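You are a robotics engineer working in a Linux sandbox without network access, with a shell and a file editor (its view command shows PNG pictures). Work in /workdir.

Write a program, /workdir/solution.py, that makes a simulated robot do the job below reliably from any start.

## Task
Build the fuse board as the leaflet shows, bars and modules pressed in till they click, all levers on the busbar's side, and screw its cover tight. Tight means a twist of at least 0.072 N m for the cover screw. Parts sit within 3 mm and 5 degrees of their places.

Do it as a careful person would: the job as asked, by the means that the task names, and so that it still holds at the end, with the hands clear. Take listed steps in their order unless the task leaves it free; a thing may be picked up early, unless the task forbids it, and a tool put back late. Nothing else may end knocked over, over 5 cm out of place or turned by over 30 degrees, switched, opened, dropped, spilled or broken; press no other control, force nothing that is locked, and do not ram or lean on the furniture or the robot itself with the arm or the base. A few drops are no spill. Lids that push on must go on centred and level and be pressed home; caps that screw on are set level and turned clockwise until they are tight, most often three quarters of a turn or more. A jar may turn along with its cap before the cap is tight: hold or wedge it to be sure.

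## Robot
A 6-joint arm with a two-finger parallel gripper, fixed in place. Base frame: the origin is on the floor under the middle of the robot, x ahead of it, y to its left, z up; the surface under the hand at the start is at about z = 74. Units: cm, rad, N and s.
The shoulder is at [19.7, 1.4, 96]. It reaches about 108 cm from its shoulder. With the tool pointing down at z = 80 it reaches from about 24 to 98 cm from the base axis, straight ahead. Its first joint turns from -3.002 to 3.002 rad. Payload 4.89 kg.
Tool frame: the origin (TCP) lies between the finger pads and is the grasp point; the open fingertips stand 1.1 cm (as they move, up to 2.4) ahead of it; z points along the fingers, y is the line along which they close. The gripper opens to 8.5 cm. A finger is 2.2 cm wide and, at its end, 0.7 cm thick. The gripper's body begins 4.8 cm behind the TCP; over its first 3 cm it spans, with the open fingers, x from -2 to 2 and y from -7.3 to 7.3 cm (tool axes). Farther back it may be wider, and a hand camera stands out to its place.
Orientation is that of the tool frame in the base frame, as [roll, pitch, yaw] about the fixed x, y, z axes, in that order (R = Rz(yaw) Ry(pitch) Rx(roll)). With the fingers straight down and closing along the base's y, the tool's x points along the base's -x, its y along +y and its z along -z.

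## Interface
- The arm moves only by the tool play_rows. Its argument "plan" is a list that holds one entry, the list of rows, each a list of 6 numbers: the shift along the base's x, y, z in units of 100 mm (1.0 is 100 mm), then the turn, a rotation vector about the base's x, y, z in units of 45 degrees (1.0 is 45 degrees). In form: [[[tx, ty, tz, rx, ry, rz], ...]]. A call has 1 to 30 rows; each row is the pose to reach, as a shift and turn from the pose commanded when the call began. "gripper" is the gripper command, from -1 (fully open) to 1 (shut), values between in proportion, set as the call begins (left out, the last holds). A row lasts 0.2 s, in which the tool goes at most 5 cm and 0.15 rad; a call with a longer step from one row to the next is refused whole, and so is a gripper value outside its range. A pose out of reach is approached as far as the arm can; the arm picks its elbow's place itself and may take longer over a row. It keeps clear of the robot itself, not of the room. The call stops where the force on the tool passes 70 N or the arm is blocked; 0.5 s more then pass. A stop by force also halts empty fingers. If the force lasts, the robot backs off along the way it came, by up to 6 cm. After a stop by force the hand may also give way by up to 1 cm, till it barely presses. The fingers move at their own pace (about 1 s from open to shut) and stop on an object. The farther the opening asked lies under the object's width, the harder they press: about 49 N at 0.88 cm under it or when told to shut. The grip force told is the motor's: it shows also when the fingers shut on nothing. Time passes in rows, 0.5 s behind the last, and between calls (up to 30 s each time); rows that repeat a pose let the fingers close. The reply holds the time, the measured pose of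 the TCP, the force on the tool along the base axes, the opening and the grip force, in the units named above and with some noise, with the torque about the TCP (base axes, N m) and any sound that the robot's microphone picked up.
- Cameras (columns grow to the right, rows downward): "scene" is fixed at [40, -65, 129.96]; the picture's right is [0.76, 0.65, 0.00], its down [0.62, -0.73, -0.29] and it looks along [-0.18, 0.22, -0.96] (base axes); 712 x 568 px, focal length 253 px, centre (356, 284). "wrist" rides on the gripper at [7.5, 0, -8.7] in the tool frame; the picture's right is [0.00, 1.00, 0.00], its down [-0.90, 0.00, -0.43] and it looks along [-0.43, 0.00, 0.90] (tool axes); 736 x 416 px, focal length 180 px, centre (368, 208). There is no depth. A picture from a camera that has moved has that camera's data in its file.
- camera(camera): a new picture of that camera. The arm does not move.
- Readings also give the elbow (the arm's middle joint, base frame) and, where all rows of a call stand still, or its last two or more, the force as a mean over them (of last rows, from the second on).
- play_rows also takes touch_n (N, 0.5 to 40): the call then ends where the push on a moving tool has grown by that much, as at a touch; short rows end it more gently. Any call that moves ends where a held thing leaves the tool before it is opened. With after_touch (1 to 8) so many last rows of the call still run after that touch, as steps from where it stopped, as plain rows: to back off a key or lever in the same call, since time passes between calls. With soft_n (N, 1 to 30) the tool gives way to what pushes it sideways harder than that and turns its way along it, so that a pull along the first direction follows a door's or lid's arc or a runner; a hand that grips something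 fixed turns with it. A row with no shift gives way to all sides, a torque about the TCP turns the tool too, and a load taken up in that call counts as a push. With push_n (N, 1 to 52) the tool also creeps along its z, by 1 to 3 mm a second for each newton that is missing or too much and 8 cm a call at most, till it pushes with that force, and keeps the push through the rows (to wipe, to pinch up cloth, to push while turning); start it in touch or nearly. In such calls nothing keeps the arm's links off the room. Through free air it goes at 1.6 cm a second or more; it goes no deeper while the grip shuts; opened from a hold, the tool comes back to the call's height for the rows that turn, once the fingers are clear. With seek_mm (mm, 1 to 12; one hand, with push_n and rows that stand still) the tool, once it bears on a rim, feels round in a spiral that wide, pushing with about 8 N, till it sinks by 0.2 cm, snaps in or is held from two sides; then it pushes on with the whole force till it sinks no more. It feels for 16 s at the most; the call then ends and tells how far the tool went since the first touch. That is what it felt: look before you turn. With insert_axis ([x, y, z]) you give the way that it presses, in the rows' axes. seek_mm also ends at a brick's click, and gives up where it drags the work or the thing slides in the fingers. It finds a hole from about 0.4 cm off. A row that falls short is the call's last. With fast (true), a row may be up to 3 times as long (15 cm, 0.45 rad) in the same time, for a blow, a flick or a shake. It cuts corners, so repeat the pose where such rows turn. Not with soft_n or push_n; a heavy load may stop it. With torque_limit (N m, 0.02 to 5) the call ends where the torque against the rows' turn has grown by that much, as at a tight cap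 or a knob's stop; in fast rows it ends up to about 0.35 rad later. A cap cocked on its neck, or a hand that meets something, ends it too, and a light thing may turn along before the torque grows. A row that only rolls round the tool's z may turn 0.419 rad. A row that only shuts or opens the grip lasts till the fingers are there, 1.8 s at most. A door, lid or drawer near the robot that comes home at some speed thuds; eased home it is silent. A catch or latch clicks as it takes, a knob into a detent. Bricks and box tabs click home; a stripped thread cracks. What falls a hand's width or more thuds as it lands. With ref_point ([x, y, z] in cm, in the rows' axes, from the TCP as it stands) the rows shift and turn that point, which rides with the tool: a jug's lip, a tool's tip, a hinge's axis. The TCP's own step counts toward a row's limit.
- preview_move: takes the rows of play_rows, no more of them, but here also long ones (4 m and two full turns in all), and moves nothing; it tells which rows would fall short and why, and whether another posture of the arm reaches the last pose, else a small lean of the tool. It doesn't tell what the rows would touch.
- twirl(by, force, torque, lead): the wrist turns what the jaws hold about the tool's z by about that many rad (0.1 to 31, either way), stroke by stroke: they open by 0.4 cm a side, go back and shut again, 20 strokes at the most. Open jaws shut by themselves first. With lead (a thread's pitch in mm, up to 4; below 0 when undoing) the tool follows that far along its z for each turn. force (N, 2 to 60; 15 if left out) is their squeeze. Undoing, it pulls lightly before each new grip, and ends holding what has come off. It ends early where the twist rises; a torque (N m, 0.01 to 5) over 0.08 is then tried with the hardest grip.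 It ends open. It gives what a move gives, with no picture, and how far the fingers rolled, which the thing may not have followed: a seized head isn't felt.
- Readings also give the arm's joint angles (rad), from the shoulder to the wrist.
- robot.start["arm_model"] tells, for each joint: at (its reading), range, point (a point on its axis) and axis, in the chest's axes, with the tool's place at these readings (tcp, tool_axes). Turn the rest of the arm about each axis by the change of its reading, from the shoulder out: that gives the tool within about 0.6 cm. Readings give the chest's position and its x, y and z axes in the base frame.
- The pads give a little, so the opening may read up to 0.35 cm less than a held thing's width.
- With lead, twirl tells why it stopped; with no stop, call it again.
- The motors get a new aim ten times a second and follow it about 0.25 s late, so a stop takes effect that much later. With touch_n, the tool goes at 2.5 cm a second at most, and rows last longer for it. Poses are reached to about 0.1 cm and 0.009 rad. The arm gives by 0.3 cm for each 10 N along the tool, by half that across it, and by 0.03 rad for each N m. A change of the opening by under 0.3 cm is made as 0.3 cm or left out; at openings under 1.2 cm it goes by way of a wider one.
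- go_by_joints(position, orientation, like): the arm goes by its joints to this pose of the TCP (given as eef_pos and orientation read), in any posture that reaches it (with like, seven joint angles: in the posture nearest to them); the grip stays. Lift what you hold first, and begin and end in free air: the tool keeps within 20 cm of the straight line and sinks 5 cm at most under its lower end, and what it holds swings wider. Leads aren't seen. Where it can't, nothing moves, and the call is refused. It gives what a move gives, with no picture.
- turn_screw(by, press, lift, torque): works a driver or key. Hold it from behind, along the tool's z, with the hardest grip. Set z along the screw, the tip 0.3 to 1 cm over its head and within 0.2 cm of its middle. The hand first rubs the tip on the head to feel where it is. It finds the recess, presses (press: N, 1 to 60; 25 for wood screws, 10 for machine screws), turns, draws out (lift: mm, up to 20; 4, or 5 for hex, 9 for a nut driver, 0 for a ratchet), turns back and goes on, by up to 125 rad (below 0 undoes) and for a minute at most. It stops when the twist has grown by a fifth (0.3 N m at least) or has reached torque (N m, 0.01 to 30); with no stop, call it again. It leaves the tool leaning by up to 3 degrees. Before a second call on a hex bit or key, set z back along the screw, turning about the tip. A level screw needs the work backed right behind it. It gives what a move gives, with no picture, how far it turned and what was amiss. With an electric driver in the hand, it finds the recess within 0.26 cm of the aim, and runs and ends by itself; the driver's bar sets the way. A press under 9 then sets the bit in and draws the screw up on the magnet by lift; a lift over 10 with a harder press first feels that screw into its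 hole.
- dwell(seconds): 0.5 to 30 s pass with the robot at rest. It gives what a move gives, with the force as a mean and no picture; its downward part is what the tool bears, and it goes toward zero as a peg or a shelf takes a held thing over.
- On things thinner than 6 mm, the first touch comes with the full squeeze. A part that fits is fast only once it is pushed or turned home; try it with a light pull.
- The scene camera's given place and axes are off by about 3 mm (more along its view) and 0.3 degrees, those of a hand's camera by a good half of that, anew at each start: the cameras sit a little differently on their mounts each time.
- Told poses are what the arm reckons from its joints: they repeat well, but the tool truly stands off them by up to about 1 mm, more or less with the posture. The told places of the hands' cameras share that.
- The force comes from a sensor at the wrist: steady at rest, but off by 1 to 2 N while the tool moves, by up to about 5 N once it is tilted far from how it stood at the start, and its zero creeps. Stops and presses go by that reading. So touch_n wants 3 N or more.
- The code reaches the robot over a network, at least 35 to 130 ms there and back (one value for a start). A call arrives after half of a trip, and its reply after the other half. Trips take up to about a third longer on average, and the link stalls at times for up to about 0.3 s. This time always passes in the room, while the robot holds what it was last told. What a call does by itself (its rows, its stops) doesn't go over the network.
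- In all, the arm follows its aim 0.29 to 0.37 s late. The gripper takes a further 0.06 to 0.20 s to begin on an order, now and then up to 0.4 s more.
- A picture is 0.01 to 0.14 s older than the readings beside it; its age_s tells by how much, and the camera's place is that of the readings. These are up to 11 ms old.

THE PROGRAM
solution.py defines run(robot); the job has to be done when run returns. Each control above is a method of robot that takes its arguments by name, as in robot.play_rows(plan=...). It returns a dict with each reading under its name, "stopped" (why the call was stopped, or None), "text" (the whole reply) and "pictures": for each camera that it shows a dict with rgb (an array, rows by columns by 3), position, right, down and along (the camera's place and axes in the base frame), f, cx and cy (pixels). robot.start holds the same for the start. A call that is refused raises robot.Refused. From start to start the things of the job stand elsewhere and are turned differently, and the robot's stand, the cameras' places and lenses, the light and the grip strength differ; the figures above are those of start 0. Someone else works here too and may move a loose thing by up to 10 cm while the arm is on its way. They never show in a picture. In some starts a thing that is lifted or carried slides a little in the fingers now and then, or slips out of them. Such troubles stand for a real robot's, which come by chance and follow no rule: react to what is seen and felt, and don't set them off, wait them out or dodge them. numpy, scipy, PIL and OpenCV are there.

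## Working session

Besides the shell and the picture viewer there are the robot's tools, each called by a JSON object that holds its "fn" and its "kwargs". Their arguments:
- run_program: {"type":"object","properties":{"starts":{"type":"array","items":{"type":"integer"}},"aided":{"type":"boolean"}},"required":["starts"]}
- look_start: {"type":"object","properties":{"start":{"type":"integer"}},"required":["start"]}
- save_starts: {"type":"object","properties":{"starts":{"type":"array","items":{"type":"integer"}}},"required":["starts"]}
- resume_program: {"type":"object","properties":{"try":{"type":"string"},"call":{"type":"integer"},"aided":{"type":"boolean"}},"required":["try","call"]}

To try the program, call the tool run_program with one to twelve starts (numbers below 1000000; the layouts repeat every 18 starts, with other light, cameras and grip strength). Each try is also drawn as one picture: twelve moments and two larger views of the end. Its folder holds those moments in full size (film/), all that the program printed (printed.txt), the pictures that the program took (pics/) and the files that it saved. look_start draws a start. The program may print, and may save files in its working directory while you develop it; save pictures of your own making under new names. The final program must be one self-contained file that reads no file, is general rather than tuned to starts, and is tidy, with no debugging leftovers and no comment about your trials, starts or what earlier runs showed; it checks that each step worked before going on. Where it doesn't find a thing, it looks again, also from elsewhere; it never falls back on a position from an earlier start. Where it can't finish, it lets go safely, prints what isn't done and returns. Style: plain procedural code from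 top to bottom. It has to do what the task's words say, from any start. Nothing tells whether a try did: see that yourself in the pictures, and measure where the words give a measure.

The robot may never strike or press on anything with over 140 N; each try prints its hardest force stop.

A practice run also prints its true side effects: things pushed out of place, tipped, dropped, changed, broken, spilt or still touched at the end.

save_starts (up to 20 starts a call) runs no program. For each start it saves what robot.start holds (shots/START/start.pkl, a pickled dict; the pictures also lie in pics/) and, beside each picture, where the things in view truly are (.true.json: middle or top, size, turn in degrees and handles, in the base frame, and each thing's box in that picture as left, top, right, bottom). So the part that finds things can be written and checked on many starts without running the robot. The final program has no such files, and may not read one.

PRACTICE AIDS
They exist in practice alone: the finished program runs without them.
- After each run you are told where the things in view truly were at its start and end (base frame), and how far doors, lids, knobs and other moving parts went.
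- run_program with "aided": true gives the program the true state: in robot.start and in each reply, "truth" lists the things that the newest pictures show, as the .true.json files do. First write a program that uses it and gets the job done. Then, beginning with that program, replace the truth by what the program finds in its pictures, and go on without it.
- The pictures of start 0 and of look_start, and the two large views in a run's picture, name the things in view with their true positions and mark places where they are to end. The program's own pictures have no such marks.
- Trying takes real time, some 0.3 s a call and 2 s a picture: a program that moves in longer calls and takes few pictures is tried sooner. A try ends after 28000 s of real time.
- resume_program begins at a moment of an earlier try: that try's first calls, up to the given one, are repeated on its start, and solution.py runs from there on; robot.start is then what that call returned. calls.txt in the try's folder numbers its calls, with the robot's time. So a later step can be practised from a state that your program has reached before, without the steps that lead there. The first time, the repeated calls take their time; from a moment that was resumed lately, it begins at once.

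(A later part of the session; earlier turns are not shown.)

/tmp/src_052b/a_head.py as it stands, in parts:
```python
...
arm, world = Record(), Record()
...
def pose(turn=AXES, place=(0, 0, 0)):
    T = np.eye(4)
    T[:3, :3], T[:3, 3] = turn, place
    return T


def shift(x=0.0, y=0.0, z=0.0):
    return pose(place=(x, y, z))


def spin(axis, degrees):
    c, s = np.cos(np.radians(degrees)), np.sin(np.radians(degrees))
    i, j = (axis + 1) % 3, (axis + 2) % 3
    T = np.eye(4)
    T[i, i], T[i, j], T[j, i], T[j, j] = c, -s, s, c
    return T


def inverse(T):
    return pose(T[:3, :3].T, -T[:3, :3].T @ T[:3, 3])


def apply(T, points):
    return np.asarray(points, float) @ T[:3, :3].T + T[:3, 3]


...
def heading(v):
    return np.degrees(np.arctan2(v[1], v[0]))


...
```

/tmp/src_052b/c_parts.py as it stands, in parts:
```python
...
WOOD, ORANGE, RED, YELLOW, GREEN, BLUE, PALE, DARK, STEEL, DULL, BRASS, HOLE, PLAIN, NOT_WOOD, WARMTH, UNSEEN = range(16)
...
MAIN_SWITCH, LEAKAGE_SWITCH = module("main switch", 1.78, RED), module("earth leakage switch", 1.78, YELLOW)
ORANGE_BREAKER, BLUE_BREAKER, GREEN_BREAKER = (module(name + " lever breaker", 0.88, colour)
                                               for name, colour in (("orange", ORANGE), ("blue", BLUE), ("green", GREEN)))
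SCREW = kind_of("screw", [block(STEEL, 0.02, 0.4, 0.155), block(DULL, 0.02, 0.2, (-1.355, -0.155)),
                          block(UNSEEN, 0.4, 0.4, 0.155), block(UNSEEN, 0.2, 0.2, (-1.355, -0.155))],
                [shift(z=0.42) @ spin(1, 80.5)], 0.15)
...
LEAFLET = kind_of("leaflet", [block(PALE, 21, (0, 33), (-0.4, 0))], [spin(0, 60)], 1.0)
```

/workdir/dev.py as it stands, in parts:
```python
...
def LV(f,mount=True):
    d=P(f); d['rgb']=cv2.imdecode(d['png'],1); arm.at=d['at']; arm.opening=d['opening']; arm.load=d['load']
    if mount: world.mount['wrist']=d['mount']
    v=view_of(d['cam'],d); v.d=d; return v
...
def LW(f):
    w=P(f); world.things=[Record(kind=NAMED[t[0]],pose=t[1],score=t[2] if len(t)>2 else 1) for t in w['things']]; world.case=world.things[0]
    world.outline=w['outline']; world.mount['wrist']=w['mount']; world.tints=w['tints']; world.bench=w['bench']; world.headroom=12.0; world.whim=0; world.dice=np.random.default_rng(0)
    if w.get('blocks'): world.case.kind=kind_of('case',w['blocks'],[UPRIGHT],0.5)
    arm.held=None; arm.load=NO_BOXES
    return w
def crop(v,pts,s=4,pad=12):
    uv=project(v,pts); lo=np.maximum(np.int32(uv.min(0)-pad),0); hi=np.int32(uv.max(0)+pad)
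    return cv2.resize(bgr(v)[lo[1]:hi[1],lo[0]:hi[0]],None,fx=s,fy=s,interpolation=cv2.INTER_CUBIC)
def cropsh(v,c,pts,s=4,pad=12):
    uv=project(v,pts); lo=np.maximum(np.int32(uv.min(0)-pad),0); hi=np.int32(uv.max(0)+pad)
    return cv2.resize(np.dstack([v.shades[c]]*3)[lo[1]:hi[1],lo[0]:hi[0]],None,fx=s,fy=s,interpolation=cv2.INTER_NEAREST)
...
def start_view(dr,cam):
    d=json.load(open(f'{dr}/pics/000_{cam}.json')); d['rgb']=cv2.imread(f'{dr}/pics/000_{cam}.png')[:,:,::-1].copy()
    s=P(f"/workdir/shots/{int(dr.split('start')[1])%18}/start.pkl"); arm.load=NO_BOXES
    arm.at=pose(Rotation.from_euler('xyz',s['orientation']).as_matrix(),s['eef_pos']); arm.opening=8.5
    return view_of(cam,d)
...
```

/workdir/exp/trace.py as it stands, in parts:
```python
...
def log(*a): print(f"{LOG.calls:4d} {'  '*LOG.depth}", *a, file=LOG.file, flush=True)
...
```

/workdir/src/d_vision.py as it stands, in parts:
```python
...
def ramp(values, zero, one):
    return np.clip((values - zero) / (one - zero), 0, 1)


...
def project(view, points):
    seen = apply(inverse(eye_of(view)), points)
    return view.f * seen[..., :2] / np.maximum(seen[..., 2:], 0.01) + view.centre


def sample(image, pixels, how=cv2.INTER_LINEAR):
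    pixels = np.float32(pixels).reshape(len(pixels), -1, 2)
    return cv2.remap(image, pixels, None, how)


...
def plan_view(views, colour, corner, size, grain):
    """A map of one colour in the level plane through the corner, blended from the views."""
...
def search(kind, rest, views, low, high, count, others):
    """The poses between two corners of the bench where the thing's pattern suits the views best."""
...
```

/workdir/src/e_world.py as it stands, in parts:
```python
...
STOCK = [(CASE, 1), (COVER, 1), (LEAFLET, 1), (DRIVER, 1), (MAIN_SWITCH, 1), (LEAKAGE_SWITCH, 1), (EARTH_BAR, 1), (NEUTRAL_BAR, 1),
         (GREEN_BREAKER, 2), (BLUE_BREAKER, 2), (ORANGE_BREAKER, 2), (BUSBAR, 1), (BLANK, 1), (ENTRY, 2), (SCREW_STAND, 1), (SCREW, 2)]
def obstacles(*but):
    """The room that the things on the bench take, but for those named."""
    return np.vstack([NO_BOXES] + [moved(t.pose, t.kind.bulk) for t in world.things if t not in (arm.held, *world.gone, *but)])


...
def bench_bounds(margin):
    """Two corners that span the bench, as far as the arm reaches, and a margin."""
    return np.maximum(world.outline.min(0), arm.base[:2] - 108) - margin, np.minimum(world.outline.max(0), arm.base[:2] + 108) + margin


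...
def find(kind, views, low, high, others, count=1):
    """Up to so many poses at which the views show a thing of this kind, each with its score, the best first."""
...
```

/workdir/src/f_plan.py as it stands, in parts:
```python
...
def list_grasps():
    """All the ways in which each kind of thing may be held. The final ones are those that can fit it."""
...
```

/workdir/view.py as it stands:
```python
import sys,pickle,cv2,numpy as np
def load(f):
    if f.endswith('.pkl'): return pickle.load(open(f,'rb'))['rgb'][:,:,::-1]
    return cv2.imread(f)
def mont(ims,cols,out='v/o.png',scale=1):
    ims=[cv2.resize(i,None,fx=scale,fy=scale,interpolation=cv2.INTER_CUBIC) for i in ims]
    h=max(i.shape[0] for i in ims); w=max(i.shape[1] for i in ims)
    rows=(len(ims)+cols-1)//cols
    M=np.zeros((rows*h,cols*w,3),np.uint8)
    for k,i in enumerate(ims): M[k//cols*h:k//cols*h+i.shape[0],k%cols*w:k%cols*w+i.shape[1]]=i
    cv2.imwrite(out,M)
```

{"fn": "run_program", "kwargs": {"starts": [154,159,160,161,162,163,164,165,166,167,168,169]}}

```text
start 154: the program ran to its end; ended at 126 s after 41 calls; force stops 0; side effects: none; picture: runs/054_start154/film.png
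truly, at the start (base frame, cm): fuse board case middle [60.8, -51.4, 77.7], turned -135.0 degrees; cable entry middle [47.9, -38.5, 75.7], turned 27.0 degrees; cable entry middle [62.3, -21.9, 75.7], turned -119.0 degrees; fuse board cover middle [88.6, -28.7, 75.3], turned -149.0 degrees; earth bar middle [32.5, -57.8, 74.6], turned -44.0 degrees; neutral bar middle [17.4, -80.5, 74.6], turned 101.0 degrees; busbar middle [40.0, -37.0, 74.6], turned 46.0 degrees; main switch middle [41.9, -62.4, 77.9], turned -147.0 degrees; earth leakage switch middle [49.4, -84.5, 75.8], turned 163.0 degrees; orange lever breaker middle [27.3, -75.7, 77.9], turned -143.0 degrees; orange lever breaker middle [49.8, -70.4, 77.9], turned -125.0 degrees; blue lever breaker middle [38.0, -66.8, 77.9], turned -140.0 degrees; blue lever breaker middle [27.5, -82.0, 77.9], turned -137.0 degrees; green lever breaker middle [42.1, -86.4, 77.9], turned -130.0 degrees; green lever breaker middle [28.3, -68.9, 77.9], turned -111.0 degrees; blanking module middle [56.4, -30.9, 74.9], turned -118.0 degrees
truly, at the end (base frame, cm): fuse board case middle [60.8, -51.4, 77.7], turned -135.0 degrees; cable entry middle [47.9, -38.5, 75.7], turned 27.0 degrees; cable entry middle [62.3, -21.9, 75.7], turned -119.0 degrees; fuse board cover middle [90.3, -33.6, 75.3], turned -150.0 degrees; earth bar middle [32.5, -57.8, 74.6], turned -44.0 degrees; neutral bar middle [17.4, -80.5, 74.6], turned 101.0 degrees; busbar middle [40.0, -37.0, 74.6], turned 46.0 degrees; main switch middle [41.9, -62.4, 77.9], turned -147.0 degrees; earth leakage switch middle [49.4, -84.5, 75.8], turned 163.0 degrees; orange lever breaker middle [27.3, -75.7, 77.9], turned -143.0 degrees; orange lever breaker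 middle [49.8, -70.4, 77.9], turned -125.0 degrees; blue lever breaker middle [38.0, -66.8, 77.9], turned -140.0 degrees; blue lever breaker middle [27.5, -82.0, 77.9], turned -137.0 degrees; green lever breaker middle [42.1, -86.4, 77.9], turned -130.0 degrees; green lever breaker middle [28.3, -68.9, 77.9], turned -111.0 degrees; blanking module middle [56.4, -30.9, 74.9], turned -118.0 degrees
True 21

start 159: the program ran to its end; ended at 354 s after 162 calls; force stops 0; side effects: none; picture: runs/054_start159/film.png
truly, at the start (base frame, cm): fuse board case middle [58.9, -32.7, 77.7], turned -133.0 degrees; cable entry middle [66.1, -0.4, 75.7], turned 133.0 degrees; cable entry middle [61.8, -2.8, 75.7], turned 10.0 degrees; fuse board cover middle [84.4, -18.0, 75.3], turned -43.0 degrees; earth bar middle [17.8, -58.3, 74.6], turned 47.0 degrees; neutral bar middle [19.6, -71.7, 74.6], turned -46.0 degrees; busbar middle [30.5, -39.5, 74.6], turned 51.0 degrees; main switch middle [42.3, -46.6, 75.8], turned -43.0 degrees; earth leakage switch middle [53.9, -70.6, 75.8], turned -149.0 degrees; orange lever breaker middle [28.7, -61.7, 77.9], turned -164.0 degrees; orange lever breaker middle [43.4, -58.7, 77.9], turned -147.0 degrees; blue lever breaker middle [36.1, -51.6, 77.9], turned -135.0 degrees; blue lever breaker middle [39.7, -75.4, 77.9], turned -116.0 degrees; green lever breaker middle [38.9, -61.9, 77.9], turned -120.0 degrees; green lever breaker middle [24.7, -52.1, 77.9], turned -171.0 degrees; blanking module middle [58.1, -8.7, 74.9], turned -95.0 degrees
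truly, at the end (base frame, cm): fuse board case middle [58.9, -32.7, 77.7], turned -133.0 degrees; cable entry middle [66.1, -0.4, 75.7], turned 133.0 degrees; cable entry middle [61.8, -2.8, 75.7], turned 10.0 degrees; fuse board cover middle [84.4, -18.0, 75.3], turned -43.0 degrees; earth bar middle [17.8, -58.3, 74.6], turned 47.0 degrees; neutral bar middle [19.6, -71.7, 74.6], turned -46.0 degrees; busbar middle [30.5, -39.5, 74.6], turned 51.0 degrees; main switch middle [42.3, -46.6, 75.8], turned -43.0 degrees; earth leakage switch middle [53.9, -70.6, 75.8], turned -149.0 degrees; orange lever breaker middle [28.7, -61.7, 77.9], turned -164.0 degrees; orange lever breaker middle [43.4, -58.7, 77.9], turned -147.0 degrees; blue lever breaker middle [36.1, -51.6, 77.9], turned -135.0 degrees; blue lever breaker middle [39.7, -75.4, 77.9], turned -116.0 degrees; green lever breaker middle [38.9, -61.9, 77.9], turned -120.0 degrees; green lever breaker middle [24.7, -52.1, 77.9], turned -171.0 degrees; blanking module middle [58.1, -8.7, 74.9], turned -95.0 degrees
True 21

start 160: the program ran to its end; ended at 142 s after 47 calls; force stops 0; side effects: none; picture: runs/054_start160/film.png
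truly, at the start (base frame, cm): fuse board case middle [53.5, -42.9, 77.7], turned 37.0 degrees; cable entry middle [29.2, -35.3, 75.7], turned 2.0 degrees; cable entry middle [61.7, -6.9, 75.7], turned -47.0 degrees; fuse board cover middle [81.0, -21.5, 75.3], turned -129.0 degrees; earth bar middle [14.4, -54.1, 74.6], turned 21.0 degrees; neutral bar middle [25.6, -48.8, 74.6], turned -24.0 degrees; busbar middle [37.2, -35.1, 74.6], turned 48.0 degrees; main switch middle [17.2, -77.6, 75.8], turned 81.0 degrees; earth leakage switch middle [45.0, -80.8, 75.8], turned -61.0 degrees; orange lever breaker middle [11.6, -63.1, 77.9], turned -123.0 degrees; orange lever breaker middle [36.4, -58.2, 77.9], turned -154.0 degrees; blue lever breaker middle [29.8, -62.0, 77.9], turned -140.0 degrees; blue lever breaker middle [31.9, -81.1, 77.9], turned -159.0 degrees; green lever breaker middle [41.7, -69.0, 77.9], turned -149.0 degrees; green lever breaker middle [26.8, -68.7, 77.9], turned -113.0 degrees; blanking module middle [56.7, -10.2, 74.9], turned -9.0 degrees
truly, at the end (base frame, cm): fuse board case middle [53.5, -42.9, 77.7], turned 37.0 degrees; cable entry middle [29.2, -35.3, 75.7], turned 2.0 degrees; cable entry middle [61.7, -6.9, 75.7], turned -47.0 degrees; fuse board cover middle [81.0, -21.5, 75.3], turned -129.0 degrees; earth bar middle [14.4, -54.1, 74.6], turned 21.0 degrees; neutral bar middle [25.6, -48.8, 74.6], turned -24.0 degrees; busbar middle [37.2, -35.1, 74.6], turned 48.0 degrees; main switch middle [17.2, -77.6, 75.8], turned 81.0 degrees; earth leakage switch middle [45.0, -80.8, 75.8], turned -61.0 degrees; orange lever breaker middle [11.6, -63.1, 77.9], turned -123.0 degrees; orange lever breaker middle [36.4, -58.2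, 77.9], turned -154.0 degrees; blue lever breaker middle [29.8, -62.0, 77.9], turned -140.0 degrees; blue lever breaker middle [31.9, -81.1, 77.9], turned -159.0 degrees; green lever breaker middle [41.7, -69.0, 77.9], turned -149.0 degrees; green lever breaker middle [26.8, -68.7, 77.9], turned -113.0 degrees; blanking module middle [56.7, -10.2, 74.9], turned -9.0 degrees
True 21

start 161: the program ran to its end; ended at 137 s after 45 calls; force stops 0; side effects: none; picture: runs/054_start161/film.png
truly, at the start (base frame, cm): fuse board case middle [46.8, -48.1, 77.7], turned -129.0 degrees; cable entry middle [32.3, -32.2, 75.7], turned -46.0 degrees; cable entry middle [56.6, -11.4, 75.7], turned 126.0 degrees; fuse board cover middle [78.1, -24.9, 75.3], turned 44.0 degrees; earth bar middle [3.5, -64.3, 74.6], turned 54.0 degrees; neutral bar middle [18.9, -90.4, 74.6], turned -31.0 degrees; busbar middle [31.9, -40.8, 74.6], turned -135.0 degrees; main switch middle [31.4, -71.2, 75.8], turned -134.0 degrees; earth leakage switch middle [13.1, -57.4, 75.8], turned -160.0 degrees; orange lever breaker middle [15.7, -76.7, 77.9], turned -146.0 degrees; orange lever breaker middle [34.0, -63.1, 77.9], turned -150.0 degrees; blue lever breaker middle [23.5, -62.8, 77.9], turned -141.0 degrees; blue lever breaker middle [21.8, -76.6, 77.9], turned -138.0 degrees; green lever breaker middle [33.7, -84.3, 77.9], turned -106.0 degrees; green lever breaker middle [24.1, -56.4, 77.9], turned -124.0 degrees; blanking module middle [51.4, -22.0, 74.9], turned -143.0 degrees
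truly, at the end (base frame, cm): fuse board case middle [46.8, -48.1, 77.7], turned -129.0 degrees; cable entry middle [32.3, -32.2, 75.7], turned -46.0 degrees; cable entry middle [56.6, -11.4, 75.7], turned 126.0 degrees; fuse board cover middle [78.1, -24.9, 75.3], turned 44.0 degrees; earth bar middle [3.5, -64.3, 74.6], turned 54.0 degrees; neutral bar middle [18.9, -90.4, 74.6], turned -31.0 degrees; busbar middle [31.9, -40.8, 74.6], turned -135.0 degrees; main switch middle [31.4, -71.2, 75.8], turned -134.0 degrees; earth leakage switch middle [13.1, -57.4, 75.8], turned -160.0 degrees; orange lever breaker middle [15.7, -76.7, 77.9], turned -146.0 degrees; orange lever breaker middle [34.0, -63.1, 77.9], turned -150.0 degrees; blue lever breaker middle [23.5, -62.8, 77.9], turned -141.0 degrees; blue lever breaker middle [21.8, -76.6, 77.9], turned -138.0 degrees; green lever breaker middle [33.7, -84.3, 77.9], turned -106.0 degrees; green lever breaker middle [24.1, -56.4, 77.9], turned -124.0 degrees; blanking module middle [51.4, -22.0, 74.9], turned -143.0 degrees
True 21

start 162: the program ran to its end; ended at 123 s after 39 calls; force stops 0; side effects: none; picture: runs/054_start162/film.png
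truly, at the start (base frame, cm): fuse board case middle [63.1, -48.6, 77.7], turned 126.0 degrees; cable entry middle [54.0, -28.2, 75.7], turned -23.0 degrees; cable entry middle [68.0, -10.4, 75.7], turned 38.0 degrees; fuse board cover middle [85.8, -29.3, 75.3], turned -132.0 degrees; earth bar middle [20.3, -69.7, 74.6], turned 73.0 degrees; neutral bar middle [14.8, -64.8, 74.6], turned 39.0 degrees; busbar middle [45.0, -35.2, 75.3], turned -138.0 degrees; main switch middle [32.8, -51.8, 75.8], turned 105.0 degrees; earth leakage switch middle [32.7, -86.7, 75.8], turned -102.0 degrees; orange lever breaker middle [30.7, -67.8, 77.9], turned -133.0 degrees; orange lever breaker middle [43.0, -59.6, 77.9], turned -122.0 degrees; blue lever breaker middle [52.2, -62.1, 77.9], turned -132.0 degrees; blue lever breaker middle [44.4, -71.5, 77.9], turned -148.0 degrees; green lever breaker middle [48.7, -84.2, 77.9], turned -166.0 degrees; green lever breaker middle [37.9, -63.2, 77.9], turned -145.0 degrees; blanking module middle [65.5, -23.0, 74.9], turned 29.0 degrees
truly, at the end (base frame, cm): fuse board case middle [63.1, -48.6, 77.7], turned 126.0 degrees; cable entry middle [54.0, -28.2, 75.7], turned -23.0 degrees; cable entry middle [68.0, -10.4, 75.7], turned 38.0 degrees; fuse board cover middle [85.8, -29.3, 75.3], turned -132.0 degrees; earth bar middle [20.3, -69.7, 74.6], turned 73.0 degrees; neutral bar middle [14.8, -64.8, 74.6], turned 39.0 degrees; busbar middle [45.0, -35.2, 75.3], turned -138.0 degrees; main switch middle [32.8, -51.8, 75.8], turned 105.0 degrees; earth leakage switch middle [32.7, -86.7, 75.8], turned -102.0 degrees; orange lever breaker middle [30.7, -67.8, 77.9], turned -133.0 degrees; orange lever breaker middle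 [43.0, -59.6, 77.9], turned -122.0 degrees; blue lever breaker middle [52.2, -62.1, 77.9], turned -132.0 degrees; blue lever breaker middle [44.4, -71.5, 77.9], turned -148.0 degrees; green lever breaker middle [48.7, -84.2, 77.9], turned -166.0 degrees; green lever breaker middle [37.9, -63.2, 77.9], turned -145.0 degrees; blanking module middle [65.5, -23.0, 74.9], turned 29.0 degrees
True 21

start 163: the program ran to its end; ended at 143 s after 46 calls; force stops 0; side effects: none; picture: runs/054_start163/film.png
truly, at the start (base frame, cm): fuse board case middle [58.8, -36.4, 77.7], turned 145.0 degrees; cable entry middle [35.0, -38.7, 75.7], turned -136.0 degrees; cable entry middle [55.2, -12.2, 75.7], turned -150.0 degrees; fuse board cover middle [87.3, -13.1, 75.3], turned -135.0 degrees; earth bar middle [31.3, -51.2, 74.6], turned -152.0 degrees; neutral bar middle [39.8, -80.7, 74.6], turned -142.0 degrees; busbar middle [35.7, -26.0, 74.6], turned -124.0 degrees; main switch middle [38.8, -45.6, 77.9], turned -145.0 degrees; earth leakage switch middle [53.7, -72.1, 75.8], turned 77.0 degrees; orange lever breaker middle [29.3, -62.2, 77.9], turned -119.0 degrees; orange lever breaker middle [48.0, -54.1, 77.9], turned -135.0 degrees; blue lever breaker middle [40.4, -57.2, 77.9], turned -134.0 degrees; blue lever breaker middle [26.7, -68.4, 77.9], turned -147.0 degrees; green lever breaker middle [40.2, -63.5, 77.9], turned -121.0 degrees; green lever breaker middle [28.6, -41.7, 77.9], turned -132.0 degrees; blanking module middle [64.8, -10.6, 74.9], turned -136.0 degrees
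truly, at the end (base frame, cm): fuse board case middle [58.8, -36.4, 77.7], turned 145.0 degrees; cable entry middle [35.0, -38.7, 75.7], turned -136.0 degrees; cable entry middle [55.2, -12.2, 75.7], turned -150.0 degrees; fuse board cover middle [87.3, -13.1, 75.3], turned -135.0 degrees; earth bar middle [31.3, -51.2, 74.6], turned -152.0 degrees; neutral bar middle [39.8, -80.7, 74.6], turned -142.0 degrees; busbar middle [35.7, -26.0, 74.6], turned -124.0 degrees; main switch middle [38.8, -45.6, 77.9], turned -145.0 degrees; earth leakage switch middle [53.7, -72.1, 75.8], turned 77.0 degrees; orange lever breaker middle [29.3, -62.2, 77.9], turned -119.0 degrees; orange lever breaker middle [48.0, -54.1, 77.9], turned -135.0 degrees; blue lever breaker middle [40.4, -57.2, 77.9], turned -134.0 degrees; blue lever breaker middle [26.7, -68.4, 77.9], turned -147.0 degrees; green lever breaker middle [40.2, -63.5, 77.9], turned -121.0 degrees; green lever breaker middle [28.6, -41.7, 77.9], turned -132.0 degrees; blanking module middle [64.8, -10.6, 74.9], turned -136.0 degrees
True 21

start 164: the program ran to its end; ended at 136 s after 44 calls; force stops 0; side effects: none; picture: runs/054_start164/film.png
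truly, at the start (base frame, cm): fuse board case middle [63.9, -38.5, 77.7], turned -133.0 degrees; cable entry middle [34.4, -46.6, 75.7], turned 12.0 degrees; cable entry middle [51.2, -20.2, 75.7], turned 1.0 degrees; fuse board cover middle [96.1, -17.0, 75.3], turned 54.0 degrees; earth bar middle [17.2, -58.2, 74.6], turned 129.0 degrees; neutral bar middle [30.1, -58.3, 74.6], turned -112.0 degrees; busbar middle [51.2, -27.1, 75.3], turned -130.0 degrees; main switch middle [46.1, -52.7, 75.8], turned 174.0 degrees; earth leakage switch middle [56.2, -74.1, 75.8], turned 39.0 degrees; orange lever breaker middle [25.5, -63.8, 77.9], turned -139.0 degrees; orange lever breaker middle [54.6, -60.5, 77.9], turned -102.0 degrees; blue lever breaker middle [38.3, -54.4, 77.9], turned -137.0 degrees; blue lever breaker middle [37.8, -75.2, 77.9], turned -103.0 degrees; green lever breaker middle [44.1, -65.6, 77.9], turned -137.0 degrees; green lever breaker middle [40.1, -68.3, 77.9], turned -131.0 degrees; blanking module middle [63.8, -16.1, 74.9], turned -166.0 degrees
truly, at the end (base frame, cm): fuse board case middle [63.9, -38.5, 77.7], turned -133.0 degrees; cable entry middle [34.4, -46.6, 75.7], turned 12.0 degrees; cable entry middle [51.2, -20.2, 75.7], turned 1.0 degrees; fuse board cover middle [96.1, -17.0, 75.3], turned 54.0 degrees; earth bar middle [17.2, -58.2, 74.6], turned 129.0 degrees; neutral bar middle [30.1, -58.3, 74.6], turned -112.0 degrees; busbar middle [51.2, -27.1, 75.3], turned -130.0 degrees; main switch middle [46.1, -52.7, 75.8], turned 174.0 degrees; earth leakage switch middle [56.2, -74.1, 75.8], turned 39.0 degrees; orange lever breaker middle [25.5, -63.8, 77.9], turned -139.0 degrees; orange lever breaker middle [54.6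, -60.5, 77.9], turned -102.0 degrees; blue lever breaker middle [38.3, -54.4, 77.9], turned -137.0 degrees; blue lever breaker middle [37.8, -75.2, 77.9], turned -103.0 degrees; green lever breaker middle [44.1, -65.6, 77.9], turned -137.0 degrees; green lever breaker middle [40.1, -68.3, 77.9], turned -131.0 degrees; blanking module middle [63.8, -16.1, 74.9], turned -166.0 degrees
True 21

start 165: the program ran to its end; ended at 129 s after 40 calls; force stops 0; side effects: none; picture: runs/054_start165/film.png
truly, at the start (base frame, cm): fuse board case middle [68.4, -45.2, 77.7], turned -137.0 degrees; cable entry middle [73.1, -14.1, 75.7], turned -10.0 degrees; cable entry middle [66.3, -22.5, 75.7], turned 52.0 degrees; fuse board cover middle [98.5, -24.0, 75.3], turned -125.0 degrees; earth bar middle [34.4, -57.6, 74.6], turned 28.0 degrees; neutral bar middle [20.4, -73.9, 74.6], turned 75.0 degrees; busbar middle [45.5, -45.6, 74.6], turned -132.0 degrees; main switch middle [47.7, -55.1, 75.8], turned -127.0 degrees; earth leakage switch middle [33.7, -85.2, 75.8], turned -61.0 degrees; orange lever breaker middle [28.7, -66.5, 77.9], turned -133.0 degrees; orange lever breaker middle [71.5, -68.5, 77.9], turned -123.0 degrees; blue lever breaker middle [47.8, -74.2, 77.9], turned -155.0 degrees; blue lever breaker middle [38.8, -75.7, 77.9], turned -145.0 degrees; green lever breaker middle [65.2, -82.9, 77.9], turned -144.0 degrees; green lever breaker middle [39.0, -67.1, 77.9], turned -154.0 degrees; blanking module middle [84.0, -54.8, 74.9], turned 10.0 degrees
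truly, at the end (base frame, cm): fuse board case middle [68.4, -45.2, 77.7], turned -137.0 degrees; cable entry middle [73.1, -14.1, 75.7], turned -10.0 degrees; cable entry middle [66.3, -22.5, 75.7], turned 52.0 degrees; fuse board cover middle [98.5, -24.0, 75.3], turned -125.0 degrees; earth bar middle [34.4, -57.6, 74.6], turned 28.0 degrees; neutral bar middle [20.4, -73.9, 74.6], turned 75.0 degrees; busbar middle [45.5, -45.6, 74.6], turned -132.0 degrees; main switch middle [47.7, -55.1, 75.8], turned -127.0 degrees; earth leakage switch middle [33.7, -85.2, 75.8], turned -61.0 degrees; orange lever breaker middle [28.7, -66.5, 77.9], turned -133.0 degrees; orange lever breaker middle [71.5, -68.5, 77.9], turned -123.0 degrees; blue lever breaker middle [47.8, -74.2, 77.9], turned -155.0 degrees; blue lever breaker middle [38.8, -75.7, 77.9], turned -145.0 degrees; green lever breaker middle [65.2, -82.9, 77.9], turned -144.0 degrees; green lever breaker middle [39.0, -67.1, 77.9], turned -154.0 degrees; blanking module middle [84.0, -54.8, 74.9], turned 10.0 degrees
True 21

start 166: the program ran to its end; ended at 138 s after 49 calls; force stops 0; side effects: none; picture: runs/054_start166/film.png
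truly, at the start (base frame, cm): fuse board case middle [65.4, -38.3, 77.7], turned -134.0 degrees; cable entry middle [45.1, -35.2, 75.7], turned -117.0 degrees; cable entry middle [52.3, -23.3, 75.7], turned 178.0 degrees; fuse board cover middle [91.9, -19.6, 75.3], turned -138.0 degrees; earth bar middle [19.9, -64.3, 74.6], turned 5.0 degrees; neutral bar middle [55.7, -77.4, 74.6], turned -55.0 degrees; busbar middle [33.8, -48.7, 74.6], turned -159.0 degrees; main switch middle [52.5, -53.6, 77.9], turned 52.0 degrees; earth leakage switch middle [58.4, -67.5, 75.8], turned -57.0 degrees; orange lever breaker middle [29.8, -67.5, 77.9], turned -132.0 degrees; orange lever breaker middle [48.0, -58.6, 77.9], turned -134.0 degrees; blue lever breaker middle [41.2, -58.2, 77.9], turned -132.0 degrees; blue lever breaker middle [36.8, -76.9, 77.9], turned -101.0 degrees; green lever breaker middle [45.3, -67.8, 77.9], turned -140.0 degrees; green lever breaker middle [34.3, -63.4, 77.9], turned -131.0 degrees; blanking module middle [58.2, -17.7, 74.9], turned -130.0 degrees
truly, at the end (base frame, cm): fuse board case middle [65.4, -38.3, 77.7], turned -134.0 degrees; cable entry middle [45.1, -35.2, 75.7], turned -117.0 degrees; cable entry middle [52.3, -23.3, 75.7], turned 178.0 degrees; fuse board cover middle [91.9, -19.6, 75.3], turned -138.0 degrees; earth bar middle [19.9, -64.3, 74.6], turned 5.0 degrees; neutral bar middle [55.7, -77.4, 74.6], turned -55.0 degrees; busbar middle [33.8, -48.7, 74.6], turned -159.0 degrees; main switch middle [52.5, -53.6, 77.9], turned 52.0 degrees; earth leakage switch middle [58.4, -67.5, 75.8], turned -57.0 degrees; orange lever breaker middle [29.8, -67.5, 77.9], turned -132.0 degrees; orange lever breaker middle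 [48.0, -58.6, 77.9], turned -134.0 degrees; blue lever breaker middle [41.2, -58.2, 77.9], turned -132.0 degrees; blue lever breaker middle [36.8, -76.9, 77.9], turned -101.0 degrees; green lever breaker middle [45.3, -67.8, 77.9], turned -140.0 degrees; green lever breaker middle [34.3, -63.4, 77.9], turned -131.0 degrees; blanking module middle [58.2, -17.7, 74.9], turned -130.0 degrees
True 21

start 167: the program ran to its end; ended at 135 s after 44 calls; force stops 0; side effects: none; picture: runs/054_start167/film.png
truly, at the start (base frame, cm): fuse board case middle [49.4, -51.2, 77.7], turned -135.0 degrees; cable entry middle [29.2, -62.4, 75.7], turned 167.0 degrees; cable entry middle [78.5, -8.6, 75.7], turned 147.0 degrees; fuse board cover middle [84.2, -29.0, 75.3], turned 36.0 degrees; earth bar middle [36.4, -81.3, 74.6], turned -38.0 degrees; neutral bar middle [24.4, -56.7, 74.6], turned 86.0 degrees; busbar middle [38.0, -40.8, 74.6], turned -144.0 degrees; main switch middle [8.5, -79.9, 75.8], turned 14.0 degrees; earth leakage switch middle [17.6, -91.2, 75.8], turned 177.0 degrees; orange lever breaker middle [18.4, -78.3, 77.9], turned -124.0 degrees; orange lever breaker middle [42.9, -73.1, 77.9], turned -163.0 degrees; blue lever breaker middle [26.2, -67.7, 77.9], turned -135.0 degrees; blue lever breaker middle [30.8, -96.2, 77.9], turned -111.0 degrees; green lever breaker middle [35.0, -90.9, 77.9], turned -111.0 degrees; green lever breaker middle [14.9, -65.5, 77.9], turned -123.0 degrees; blanking module middle [54.1, -25.5, 74.9], turned 33.0 degrees
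truly, at the end (base frame, cm): fuse board case middle [49.4, -51.2, 77.7], turned -135.0 degrees; cable entry middle [29.2, -62.4, 75.7], turned 167.0 degrees; fuse board cover middle [84.2, -29.0, 75.3], turned 36.0 degrees; earth bar middle [36.4, -81.3, 74.6], turned -38.0 degrees; neutral bar middle [24.4, -56.7, 74.6], turned 86.0 degrees; busbar middle [38.0, -40.8, 74.6], turned -144.0 degrees; main switch middle [8.5, -79.9, 75.8], turned 14.0 degrees; earth leakage switch middle [17.6, -91.2, 75.8], turned 177.0 degrees; orange lever breaker middle [18.4, -78.3, 77.9], turned -124.0 degrees; orange lever breaker middle [42.9, -73.1, 77.9], turned -163.0 degrees; blue lever breaker middle [26.2, -67.7, 77.9], turned -135.0 degrees; blue lever breaker middle [30.8, -96.2, 77.9], turned -111.0 degrees; green lever breaker middle [35.0, -90.9, 77.9], turned -111.0 degrees; green lever breaker middle [14.9, -65.5, 77.9], turned -123.0 degrees; blanking module middle [54.1, -25.5, 74.9], turned 33.0 degrees; cover screw middle [58.2, -31.2, 74.3], turned -158.0 degrees
True 21

start 168: the program ran to its end; ended at 135 s after 42 calls; force stops 0; side effects: none; picture: runs/054_start168/film.png
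truly, at the start (base frame, cm): fuse board case middle [55.9, -52.0, 77.7], turned -141.0 degrees; cable entry middle [50.9, -30.0, 75.7], turned 73.0 degrees; cable entry middle [60.7, -28.5, 75.7], turned 101.0 degrees; fuse board cover middle [88.1, -27.5, 75.3], turned 157.0 degrees; earth bar middle [29.2, -51.8, 74.6], turned -15.0 degrees; neutral bar middle [16.6, -67.0, 74.6], turned 179.0 degrees; busbar middle [40.4, -42.2, 74.6], turned -118.0 degrees; main switch middle [34.4, -60.5, 77.9], turned -133.0 degrees; earth leakage switch middle [17.3, -86.0, 75.8], turned 4.0 degrees; orange lever breaker middle [20.7, -58.5, 77.9], turned -162.0 degrees; orange lever breaker middle [47.3, -70.3, 77.9], turned -131.0 degrees; blue lever breaker middle [29.7, -65.2, 77.9], turned -126.0 degrees; blue lever breaker middle [40.9, -79.0, 77.9], turned -136.0 degrees; green lever breaker middle [39.5, -88.7, 77.9], turned -140.0 degrees; green lever breaker middle [27.6, -78.6, 77.9], turned -126.0 degrees; blanking module middle [55.3, -19.7, 74.9], turned 117.0 degrees
truly, at the end (base frame, cm): fuse board case middle [55.9, -52.0, 77.7], turned -141.0 degrees; cable entry middle [50.9, -30.0, 75.7], turned 73.0 degrees; cable entry middle [60.7, -28.5, 75.7], turned 101.0 degrees; fuse board cover middle [88.1, -27.5, 75.3], turned 157.0 degrees; earth bar middle [29.2, -51.8, 74.6], turned -15.0 degrees; neutral bar middle [16.6, -67.0, 74.6], turned 179.0 degrees; busbar middle [40.4, -42.2, 74.6], turned -118.0 degrees; main switch middle [34.4, -60.5, 77.9], turned -133.0 degrees; earth leakage switch middle [17.3, -86.0, 75.8], turned 4.0 degrees; orange lever breaker middle [20.7, -58.5, 77.9], turned -162.0 degrees; orange lever breaker middle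 [47.3, -70.3, 77.9], turned -131.0 degrees; blue lever breaker middle [29.7, -65.2, 77.9], turned -126.0 degrees; blue lever breaker middle [40.9, -79.0, 77.9], turned -136.0 degrees; green lever breaker middle [39.5, -88.7, 77.9], turned -140.0 degrees; green lever breaker middle [27.6, -78.6, 77.9], turned -126.0 degrees; blanking module middle [55.3, -19.7, 74.9], turned 117.0 degrees
True 21

start 169: the program ran to its end; ended at 517 s after 207 calls; force stops 0; side effects: none; picture: runs/054_start169/film.png
truly, at the start (base frame, cm): fuse board case middle [57.8, -34.9, 77.7], turned -143.0 degrees; cable entry middle [63.7, -8.5, 75.7], turned -113.0 degrees; cable entry middle [50.7, -13.2, 75.7], turned 140.0 degrees; fuse board cover middle [89.2, -7.9, 75.3], turned 38.0 degrees; earth bar middle [27.3, -44.6, 74.6], turned -48.0 degrees; neutral bar middle [13.2, -54.6, 74.6], turned -170.0 degrees; busbar middle [40.2, -24.6, 74.6], turned 50.0 degrees; main switch middle [32.5, -39.8, 77.9], turned -148.0 degrees; earth leakage switch middle [23.8, -71.1, 75.8], turned 88.0 degrees; orange lever breaker middle [27.4, -57.4, 77.9], turned -133.0 degrees; orange lever breaker middle [42.0, -47.5, 77.9], turned -117.0 degrees; blue lever breaker middle [37.3, -49.9, 77.9], turned -127.0 degrees; blue lever breaker middle [49.5, -67.6, 77.9], turned -148.0 degrees; green lever breaker middle [34.8, -67.6, 77.9], turned -103.0 degrees; green lever breaker middle [36.0, -59.4, 77.9], turned -145.0 degrees; blanking module middle [56.5, -5.5, 74.9], turned -2.0 degrees
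truly, at the end (base frame, cm): fuse board case middle [57.8, -34.9, 77.7], turned -143.0 degrees; cable entry middle [63.7, -8.5, 75.7], turned -113.0 degrees; cable entry middle [50.7, -13.2, 75.7], turned 140.0 degrees; fuse board cover middle [89.2, -7.9, 75.3], turned 38.0 degrees; neutral bar middle [13.2, -54.6, 74.6], turned -170.0 degrees; busbar middle [40.2, -24.6, 74.6], turned 50.0 degrees; earth leakage switch middle [23.8, -71.1, 75.8], turned 88.0 degrees; orange lever breaker middle [42.0, -47.5, 77.9], turned -117.0 degrees; blue lever breaker middle [37.3, -49.9, 77.9], turned -127.0 degrees; blue lever breaker middle [49.5, -67.6, 77.9], turned -148.0 degrees; green lever breaker middle [34.8, -67.6, 77.9], turned -103.0 degrees; blanking module middle [56.5, -5.5, 74.9], turned -2.0 degrees; steam plate middle [67.9, -107.5, 90.0], turned 45.0 degrees
True 20
```

```bash
cd /workdir; for s in 159 169; do echo == $s; sed 's/  */ /g' runs/054_start$s/log.txt | cut -c1-170 | awk '{k=$2" "$3" "$4} /confirm/ && /False/ {n++; if(n>3) next} {print}' | head -36; done
```

```text
== 159
 11 find case [(0.32, [58.8, -32.5])]
 11 find cover [(0.48, [84.1, -17.9])]
 11 find leaflet [(0.06, [10.3, -58.0])]
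 23 find case [(0.35, [58.9, -32.5])]
 38 find cover [(0.52, [84.4, -17.9])]
 38 find leaflet [(0.07, [92.4, 33.2])]
 38 find screwdriver [(0.26, [69.4, -7.7])]
 38 find main switch [(0.3, [39.4, -43.9])]
 38 find earth leakage switch [(0.47, [57.4, -68.6])]
 38 find earth bar [(0.34, [17.1, -57.3])]
 38 find neutral bar [(0.23, [20.7, -70.9])]
 38 find green lever breaker [(0.32, [24.8, -52.1]), (0.18, [38.9, -61.8])]
 38 find blue lever breaker [(0.34, [39.8, -75.3]), (0.24, [36.1, -51.6])]
 38 find orange lever breaker [(0.23, [28.7, -61.5]), (0.1, [81.5, -71.8])]
 38 find busbar [(0.44, [29.4, -38.6])]
 38 find blanking module [(0.44, [58.3, -5.3])]
 38 find cable entry [(0.37, [66.0, -0.2]), (0.27, [61.7, -2.9])]
 38 find screw stand [(0.31, [74.2, 4.3])]
 38 find screw [(0.52, [66.7, 2.6]), (0.39, [78.8, 14.3])]
 40 find screwdriver [(0.5, [69.6, -8.0])]
 40 confirm screwdriver True view 18 [69.65 -8.04 74.54] yaw 43.8 up [-1. 0. 0.05] 
 42 find neutral bar [(0.59, [20.5, -70.8])]
 42 confirm neutral bar True view 19 [ 20.45 -70.82 74.6 ] yaw -45.6 up [0. 1. 0.] 
 44 find green lever breaker [(0.84, [38.9, -61.9])]
 44 confirm green lever breaker True view 20 [ 38.94 -61.85 74. ] yaw -119.2 up [0. 0. 1.] 
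 46 find blue lever breaker [(0.73, [36.1, -51.5])]
 46 confirm blue lever breaker True view 21 [ 36.07 -51.54 74. ] yaw -134.3 up [0. 0. 1.] 
 48 find orange lever breaker [(0.71, [28.7, -61.7])]
 48 confirm orange lever breaker True view 22 [ 28.69 -61.66 74. ] yaw -163.2 up [0. 0. 1.] 
 50 find orange lever breaker [(0.12, [82.2, -73.1])]
 50 confirm orange lever breaker False view 23 [ 81.46 -71.83 74. ] yaw 155.0 up [0. 0. 1.] 
 50 find orange lever breaker [(0.12, [85.3, -72.4]), (0.1, [81.5, -71.8]), (0.08, [88.0, -74.2]), (0.06, [78.5, -72.9])]
 52 find orange lever breaker []
 52 confirm orange lever breaker False view 24 [ 81.46 -71.83 74. ] yaw 155.0 up [0. 0. 1.] 
 54 find orange lever breaker [(0.15, [82.8, -71.7])]
 54 confirm orange lever breaker False view 25 [ 81.46 -71.83 74. ] yaw 155.0 up [0. 0. 1.] 
== 169
 12 find case [(0.32, [57.6, -34.9])]
 12 find cover [(0.06, [102.2, -13.3])]
 12 find leaflet [(0.43, [76.0, -44.5])]
 24 find case [(0.32, [57.8, -34.8])]
 39 find cover [(0.28, [89.2, -8.0])]
 39 find leaflet [(0.34, [76.1, -44.5])]
 39 find screwdriver [(0.29, [66.2, -4.6])]
 39 find main switch [(0.23, [32.5, -39.8])]
 39 find earth leakage switch [(0.54, [23.7, -75.0])]
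 39 find earth bar [(0.5, [28.2, -43.9])]
 39 find neutral bar [(0.49, [13.4, -55.9])]
 39 find green lever breaker [(0.4, [34.8, -67.7]), (0.35, [36.1, -59.5])]
 39 find blue lever breaker [(0.34, [49.7, -67.8]), (0.23, [37.3, -50.1])]
 39 find orange lever breaker [(0.45, [27.4, -57.4]), (0.16, [41.9, -47.6])]
 39 find busbar [(0.45, [39.3, -24.0])]
 39 find blanking module [(0.38, [52.9, -5.6])]
 39 find cable entry [(0.47, [63.6, -8.7]), (0.36, [50.8, -13.4])]
 39 find screw stand [(0.28, [70.7, 7.5])]
 39 find screw [(0.56, [76.5, 12.6]), (0.27, [72.3, 16.3])]
 41 find cover [(0.44, [89.3, -8.0])]
 41 confirm cover True view 18 [89.32 -8.01 74. ] yaw 38.5 up [0. 0. 1.] 
 43 find screwdriver [(0.56, [66.2, -4.9])]
 43 confirm screwdriver True view 19 [66.17 -4.92 74.54] yaw 44.9 up [-1. 0. 0.05] 
 45 find main switch [(0.84, [32.6, -39.8])]
 45 confirm main switch True view 20 [ 32.57 -39.83 74. ] yaw -147.4 up [0. 0. 1.] 
 47 find blue lever breaker [(0.91, [37.3, -50.0])]
 47 confirm blue lever breaker True view 21 [ 37.31 -49.98 74. ] yaw -127.0 up [0. 0. 1.] 
 49 find orange lever breaker [(0.84, [42.1, -47.6])]
 49 confirm orange lever breaker True view 22 [ 42.05 -47.6 74. ] yaw -116.2 up [0. 0. 1.] 
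 51 confirm screw True view 23 [76.56 12.53 74.42] yaw -8.0 up [-0.99 0. 0.17] 
 53 confirm screw False view 24 [72.26 16.29 74.42] yaw 163.4 up [-0.99 0. 0.17] 
 53 find screw [(0.27, [72.3, 16.3]), (0.13, [47.6, -99.5]), (0.12, [45.6, -97.4]), (0.11, [8.7, -60.6]), (0.1, [86.1, 16.9]), (0.09, [83.9, 19.0]), (0.06, [6.2, -58.3])]
 55 confirm screw False view 25 [72.26 16.29 74.42] yaw 163.4 up [-0.99 0. 0.17] 
 58 confirm screw False view 26 [72.26 16.29 74.42] yaw 163.4 up [-0.99 0. 0.17] 
 95 find screw [(0.25, [72.5, 16.1]), (0.14, [6.5, -58.4]), (0.12, [84.0, 19.0]), (0.11, [17.6, -42.7]), (0.11, [45.6, -97.4]), (0.11, [47.4, -99.5]), (0.09, [86.1, 16.9]
 188 find screw [(0.45, [72.7, 16.2]), (0.13, [8.6, -60.3]), (0.1, [85.9, 17.2]), (0.08, [45.8, -97.5]), (0.08, [84.3, 18.9]), (0.07, [6.3, -58.4]), (0.06, [47.8, -99.8])
```

```bash
cd /workdir && sed 's/  */ /g' runs/054_start159/log.txt | cut -c1-150 | awk '$1>55' | grep -v "False" | head; cat > t120.py <<'E'
from dev import *
ims=[]
dr='runs/054_start169'; LW(sorted(glob.glob(dr+'/state_*'))[-1])
for n in (23,24):
    v=LV(f'{dr}/view_{n:03d}.pkl'); p=np.array((72.4,16.2,74.3)) if n==24 else np.array((76.5,12.5,74.3)); box=p+[[-3,-3,0],[3,3,0],[-3,3,0],[3,-3,0]]
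    ims.append(np.vstack([cv2.resize(i,(220,220)) for i in (crop(v,box,2,2),cropsh(v,STEEL,box,2,2),cropsh(v,DULL,box,2,2))]))
dr='runs/054_start159'; LW(sorted(glob.glob(dr+'/state_*'))[-1])
best=[]
for n in range(1,18):
    v=LV(f'{dr}/view_{n:03d}.pkl'); p=np.array([[43.4,-58.7,81]]); best.append((sample(v.weight,project(v,p))[0,0],n))
for _,n in sorted(best)[::-1][:2]:
    v=LV(f'{dr}/view_{n:03d}.pkl'); box=np.array((43.4,-58.7,78))+[[-5,-5,0],[5,5,0],[-5,5,0],[5,-5,0]]
    ims.append(np.vstack([cv2.resize(i,(220,220)) for i in (crop(v,box,2,2),cropsh(v,ORANGE,box,2,2),cropsh(v,PALE,box,2,2))]))
cv2.imwrite('v/a.png',np.hstack(ims))
E
python t120.py
```

```text
 56 find orange lever breaker [(0.09, [81.0, -73.6])]
 59 find cable entry [(0.64, [61.8, -2.8])]
 59 confirm cable entry True view 27 [61.79 -2.77 74. ] yaw 10.5 up [0. 0. 1.] 
 61 confirm screw True view 28 [66.63 2.71 74.42] yaw -132.0 up [-0.99 0. 0.17] 
 63 confirm screw True view 29 [78.92 14.35 74.42] yaw -8.0 up [-0.99 0. 0.17] 
 88 find orange lever breaker [(0.09, [83.4, -71.6]), (0.09, [88.0, -74.2]), (0.07, [81.3, -70.9])]
 92 find orange lever breaker [(0.14, [81.5, -71.0])]
 94 find orange lever breaker [(0.13, [85.0, -67.4])]
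 161 find orange lever breaker [(0.27, [43.5, -58.5]), (0.1, [75.0, -85.2]), (0.08, [61.1, -97.8]), (0.08, [84.6, -72.2])]
 163 find orange lever breaker [(0.68, [43.5, -58.6])]
```

View /workdir/v/a.png

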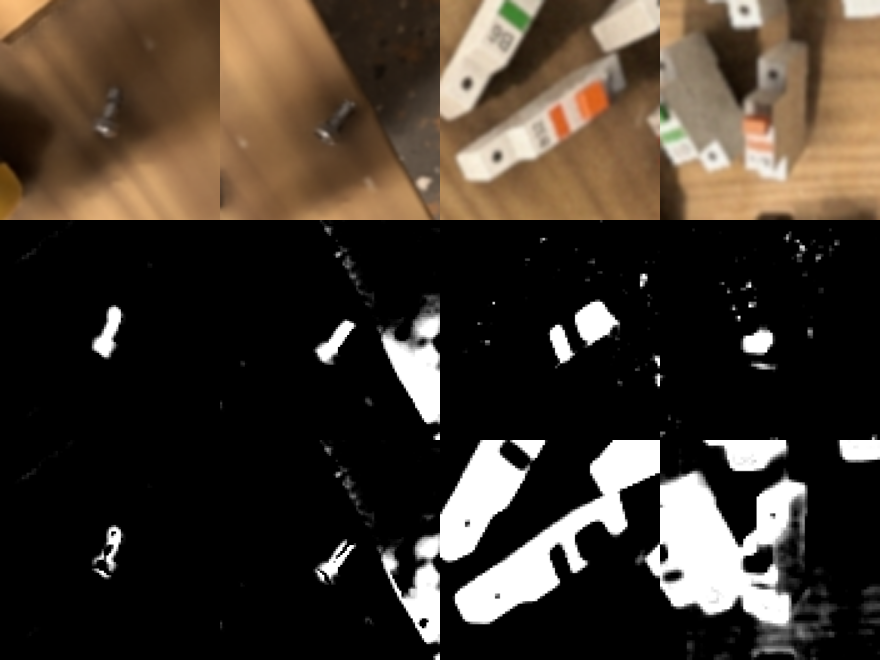

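```bash
cd /workdir && cat > t121.py <<'E'
from dev import *
import re
def stats(view,T):
    mid=apply(T@inverse(SCREW.rests[0]),(0.08,0,0)); yaw=heading((T@inverse(SCREW.rests[0]))[:3,0]); grain=0.04
    steel=plan_view([view],STEEL,np.r_[mid[:2]-1.2,world.bench+0.33],(61,61),grain)
    x, y = np.moveaxis((np.indices((61, 61)).T - 30) * grain @ spin(2, yaw)[:2, :2], -1, 0)
    off = np.minimum(0.36 * (np.hypot((x - 0.5) / 0.34, y / 0.42) - 1), np.maximum(abs(x + 0.2) - 0.56, abs(y) - 0.23))
    inside = ramp(off, 0.04, -0.04); ring=(1 - inside) * ramp(off, 0.24, 0.16); far=ramp(off,0.12,0.2)*ramp(off,0.44,0.36)
    return [float((steel*k).sum()/k.sum()) for k in (inside,ring,far)]
rows=[]
for dr in sorted(glob.glob('runs/05[0-4]_*')):
    st=sorted(glob.glob(dr+'/state_*'))
    if not st: continue
    w=LW(st[0]); arm.base=w['base']
    for l in open(dr+'/log.txt'):
        m=re.search(r'confirm screw True view (\d+) \[(.*?)\] yaw (\S+)',l)
        if m:
            p=np.array(m[2].split(),float); T=shift(p[0],p[1],0)@spin(2,float(m[3]))@pose(SCREW.rests[0][:3,:3],(0,0,p[2]))
            v=LV(f'{dr}/view_{int(m[1]):03d}.pkl'); d=cv2.pointPolygonTest(world.outline,tuple(p[:2]),True)
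            rows.append((dr[-3:],int(m[1]),round(d,1),*np.round(stats(v,T),2)))
rows.sort(key=lambda r:-r[5]); print(len(rows))
for r in rows[:22]: print(*r)
E
python t121.py
```

```text
167
157 591 -0.0 0.89 0.46 0.39
157 629 0.0 0.82 0.43 0.32
157 366 0.0 0.93 0.47 0.31
157 632 -0.1 0.89 0.37 0.26
157 705 -0.3 0.87 0.38 0.24
157 431 0.0 0.93 0.43 0.23
157 711 -0.0 0.88 0.39 0.23
157 434 0.1 0.87 0.34 0.22
157 428 0.0 0.82 0.33 0.2
157 717 -0.0 0.88 0.38 0.2
157 437 0.1 0.81 0.24 0.15
165 18 5.9 0.94 0.26 0.12
137 191 23.2 0.94 0.2 0.02
137 201 23.2 0.94 0.19 0.02
138 180 1.8 0.92 0.25 0.02
138 195 19.0 0.9 0.22 0.02
138 187 16.6 0.86 0.16 0.01
138 197 19.1 0.92 0.21 0.01
138 200 16.8 0.86 0.19 0.01
141 18 2.5 0.89 0.14 0.01
141 166 2.5 0.85 0.12 0.01
142 46 8.6 0.95 0.24 0.01
```

```bash
cd /workdir && cat > t122.py <<'E'
from dev import *
list_grasps()
dr='runs/054_start159'; w=LW(sorted(glob.glob(dr+'/state_*'))[-1]); arm.base=w['base']
vs=[start_view(dr,'scene'),start_view(dr,'wrist')]+[LV(f'{dr}/view_{n:03d}.pkl') for n in range(1,18)]
vs=[v for v in vs if v.told[2,3]-74>32.5]
keep=[t for t in world.things if t.kind in [k for k,_ in STOCK[:10]]]; world.things=keep
for rest in ORANGE_BREAKER.rests[:1]:
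    c=search(ORANGE_BREAKER,rest,vs,*bench_bounds(3),30,obstacles()); print([tuple(T[:2,3].round().astype(int).tolist()) for T in c])
print([(round(s,2),T[:2,3].round(1)) for s,T in find(ORANGE_BREAKER,vs,*bench_bounds(3),obstacles(),2)])
print([(t.kind.name,t.pose[:2,3].round(1),round(heading(t.pose[:3,0]))) for t in keep if t.kind in (LEAFLET,MAIN_SWITCH,GREEN_BREAKER)])
E
python t122.py
```

```text
[(78, -77), (29, -62), (77, -76), (82, -76), (85, -72), (82, -74), (87, -74), (81, -72), (82, -72), (80, -72), (80, -73), (29, -62), (88, -74), (86, -73), (81, -76), (78, -74), (29, -60), (80, -74), (79, -73), (84, -72), (44, -59), (79, -79), (33, -91), (42, -58), (102, -44), (44, -58), (43, -97), (101, -45), (93, -49), (103, -59)]
[(np.float64(0.23), array([ 28.7, -61.5])), (np.float64(0.1), array([ 61.5, -39.6]))]
[('leaflet', array([ 84.8, -43.6]), -138), ('main switch', array([ 39.4, -43.9]), 137), ('green lever breaker', array([ 24.8, -52.1]), -170), ('green lever breaker', array([ 38.9, -61.9]), -119)]
```

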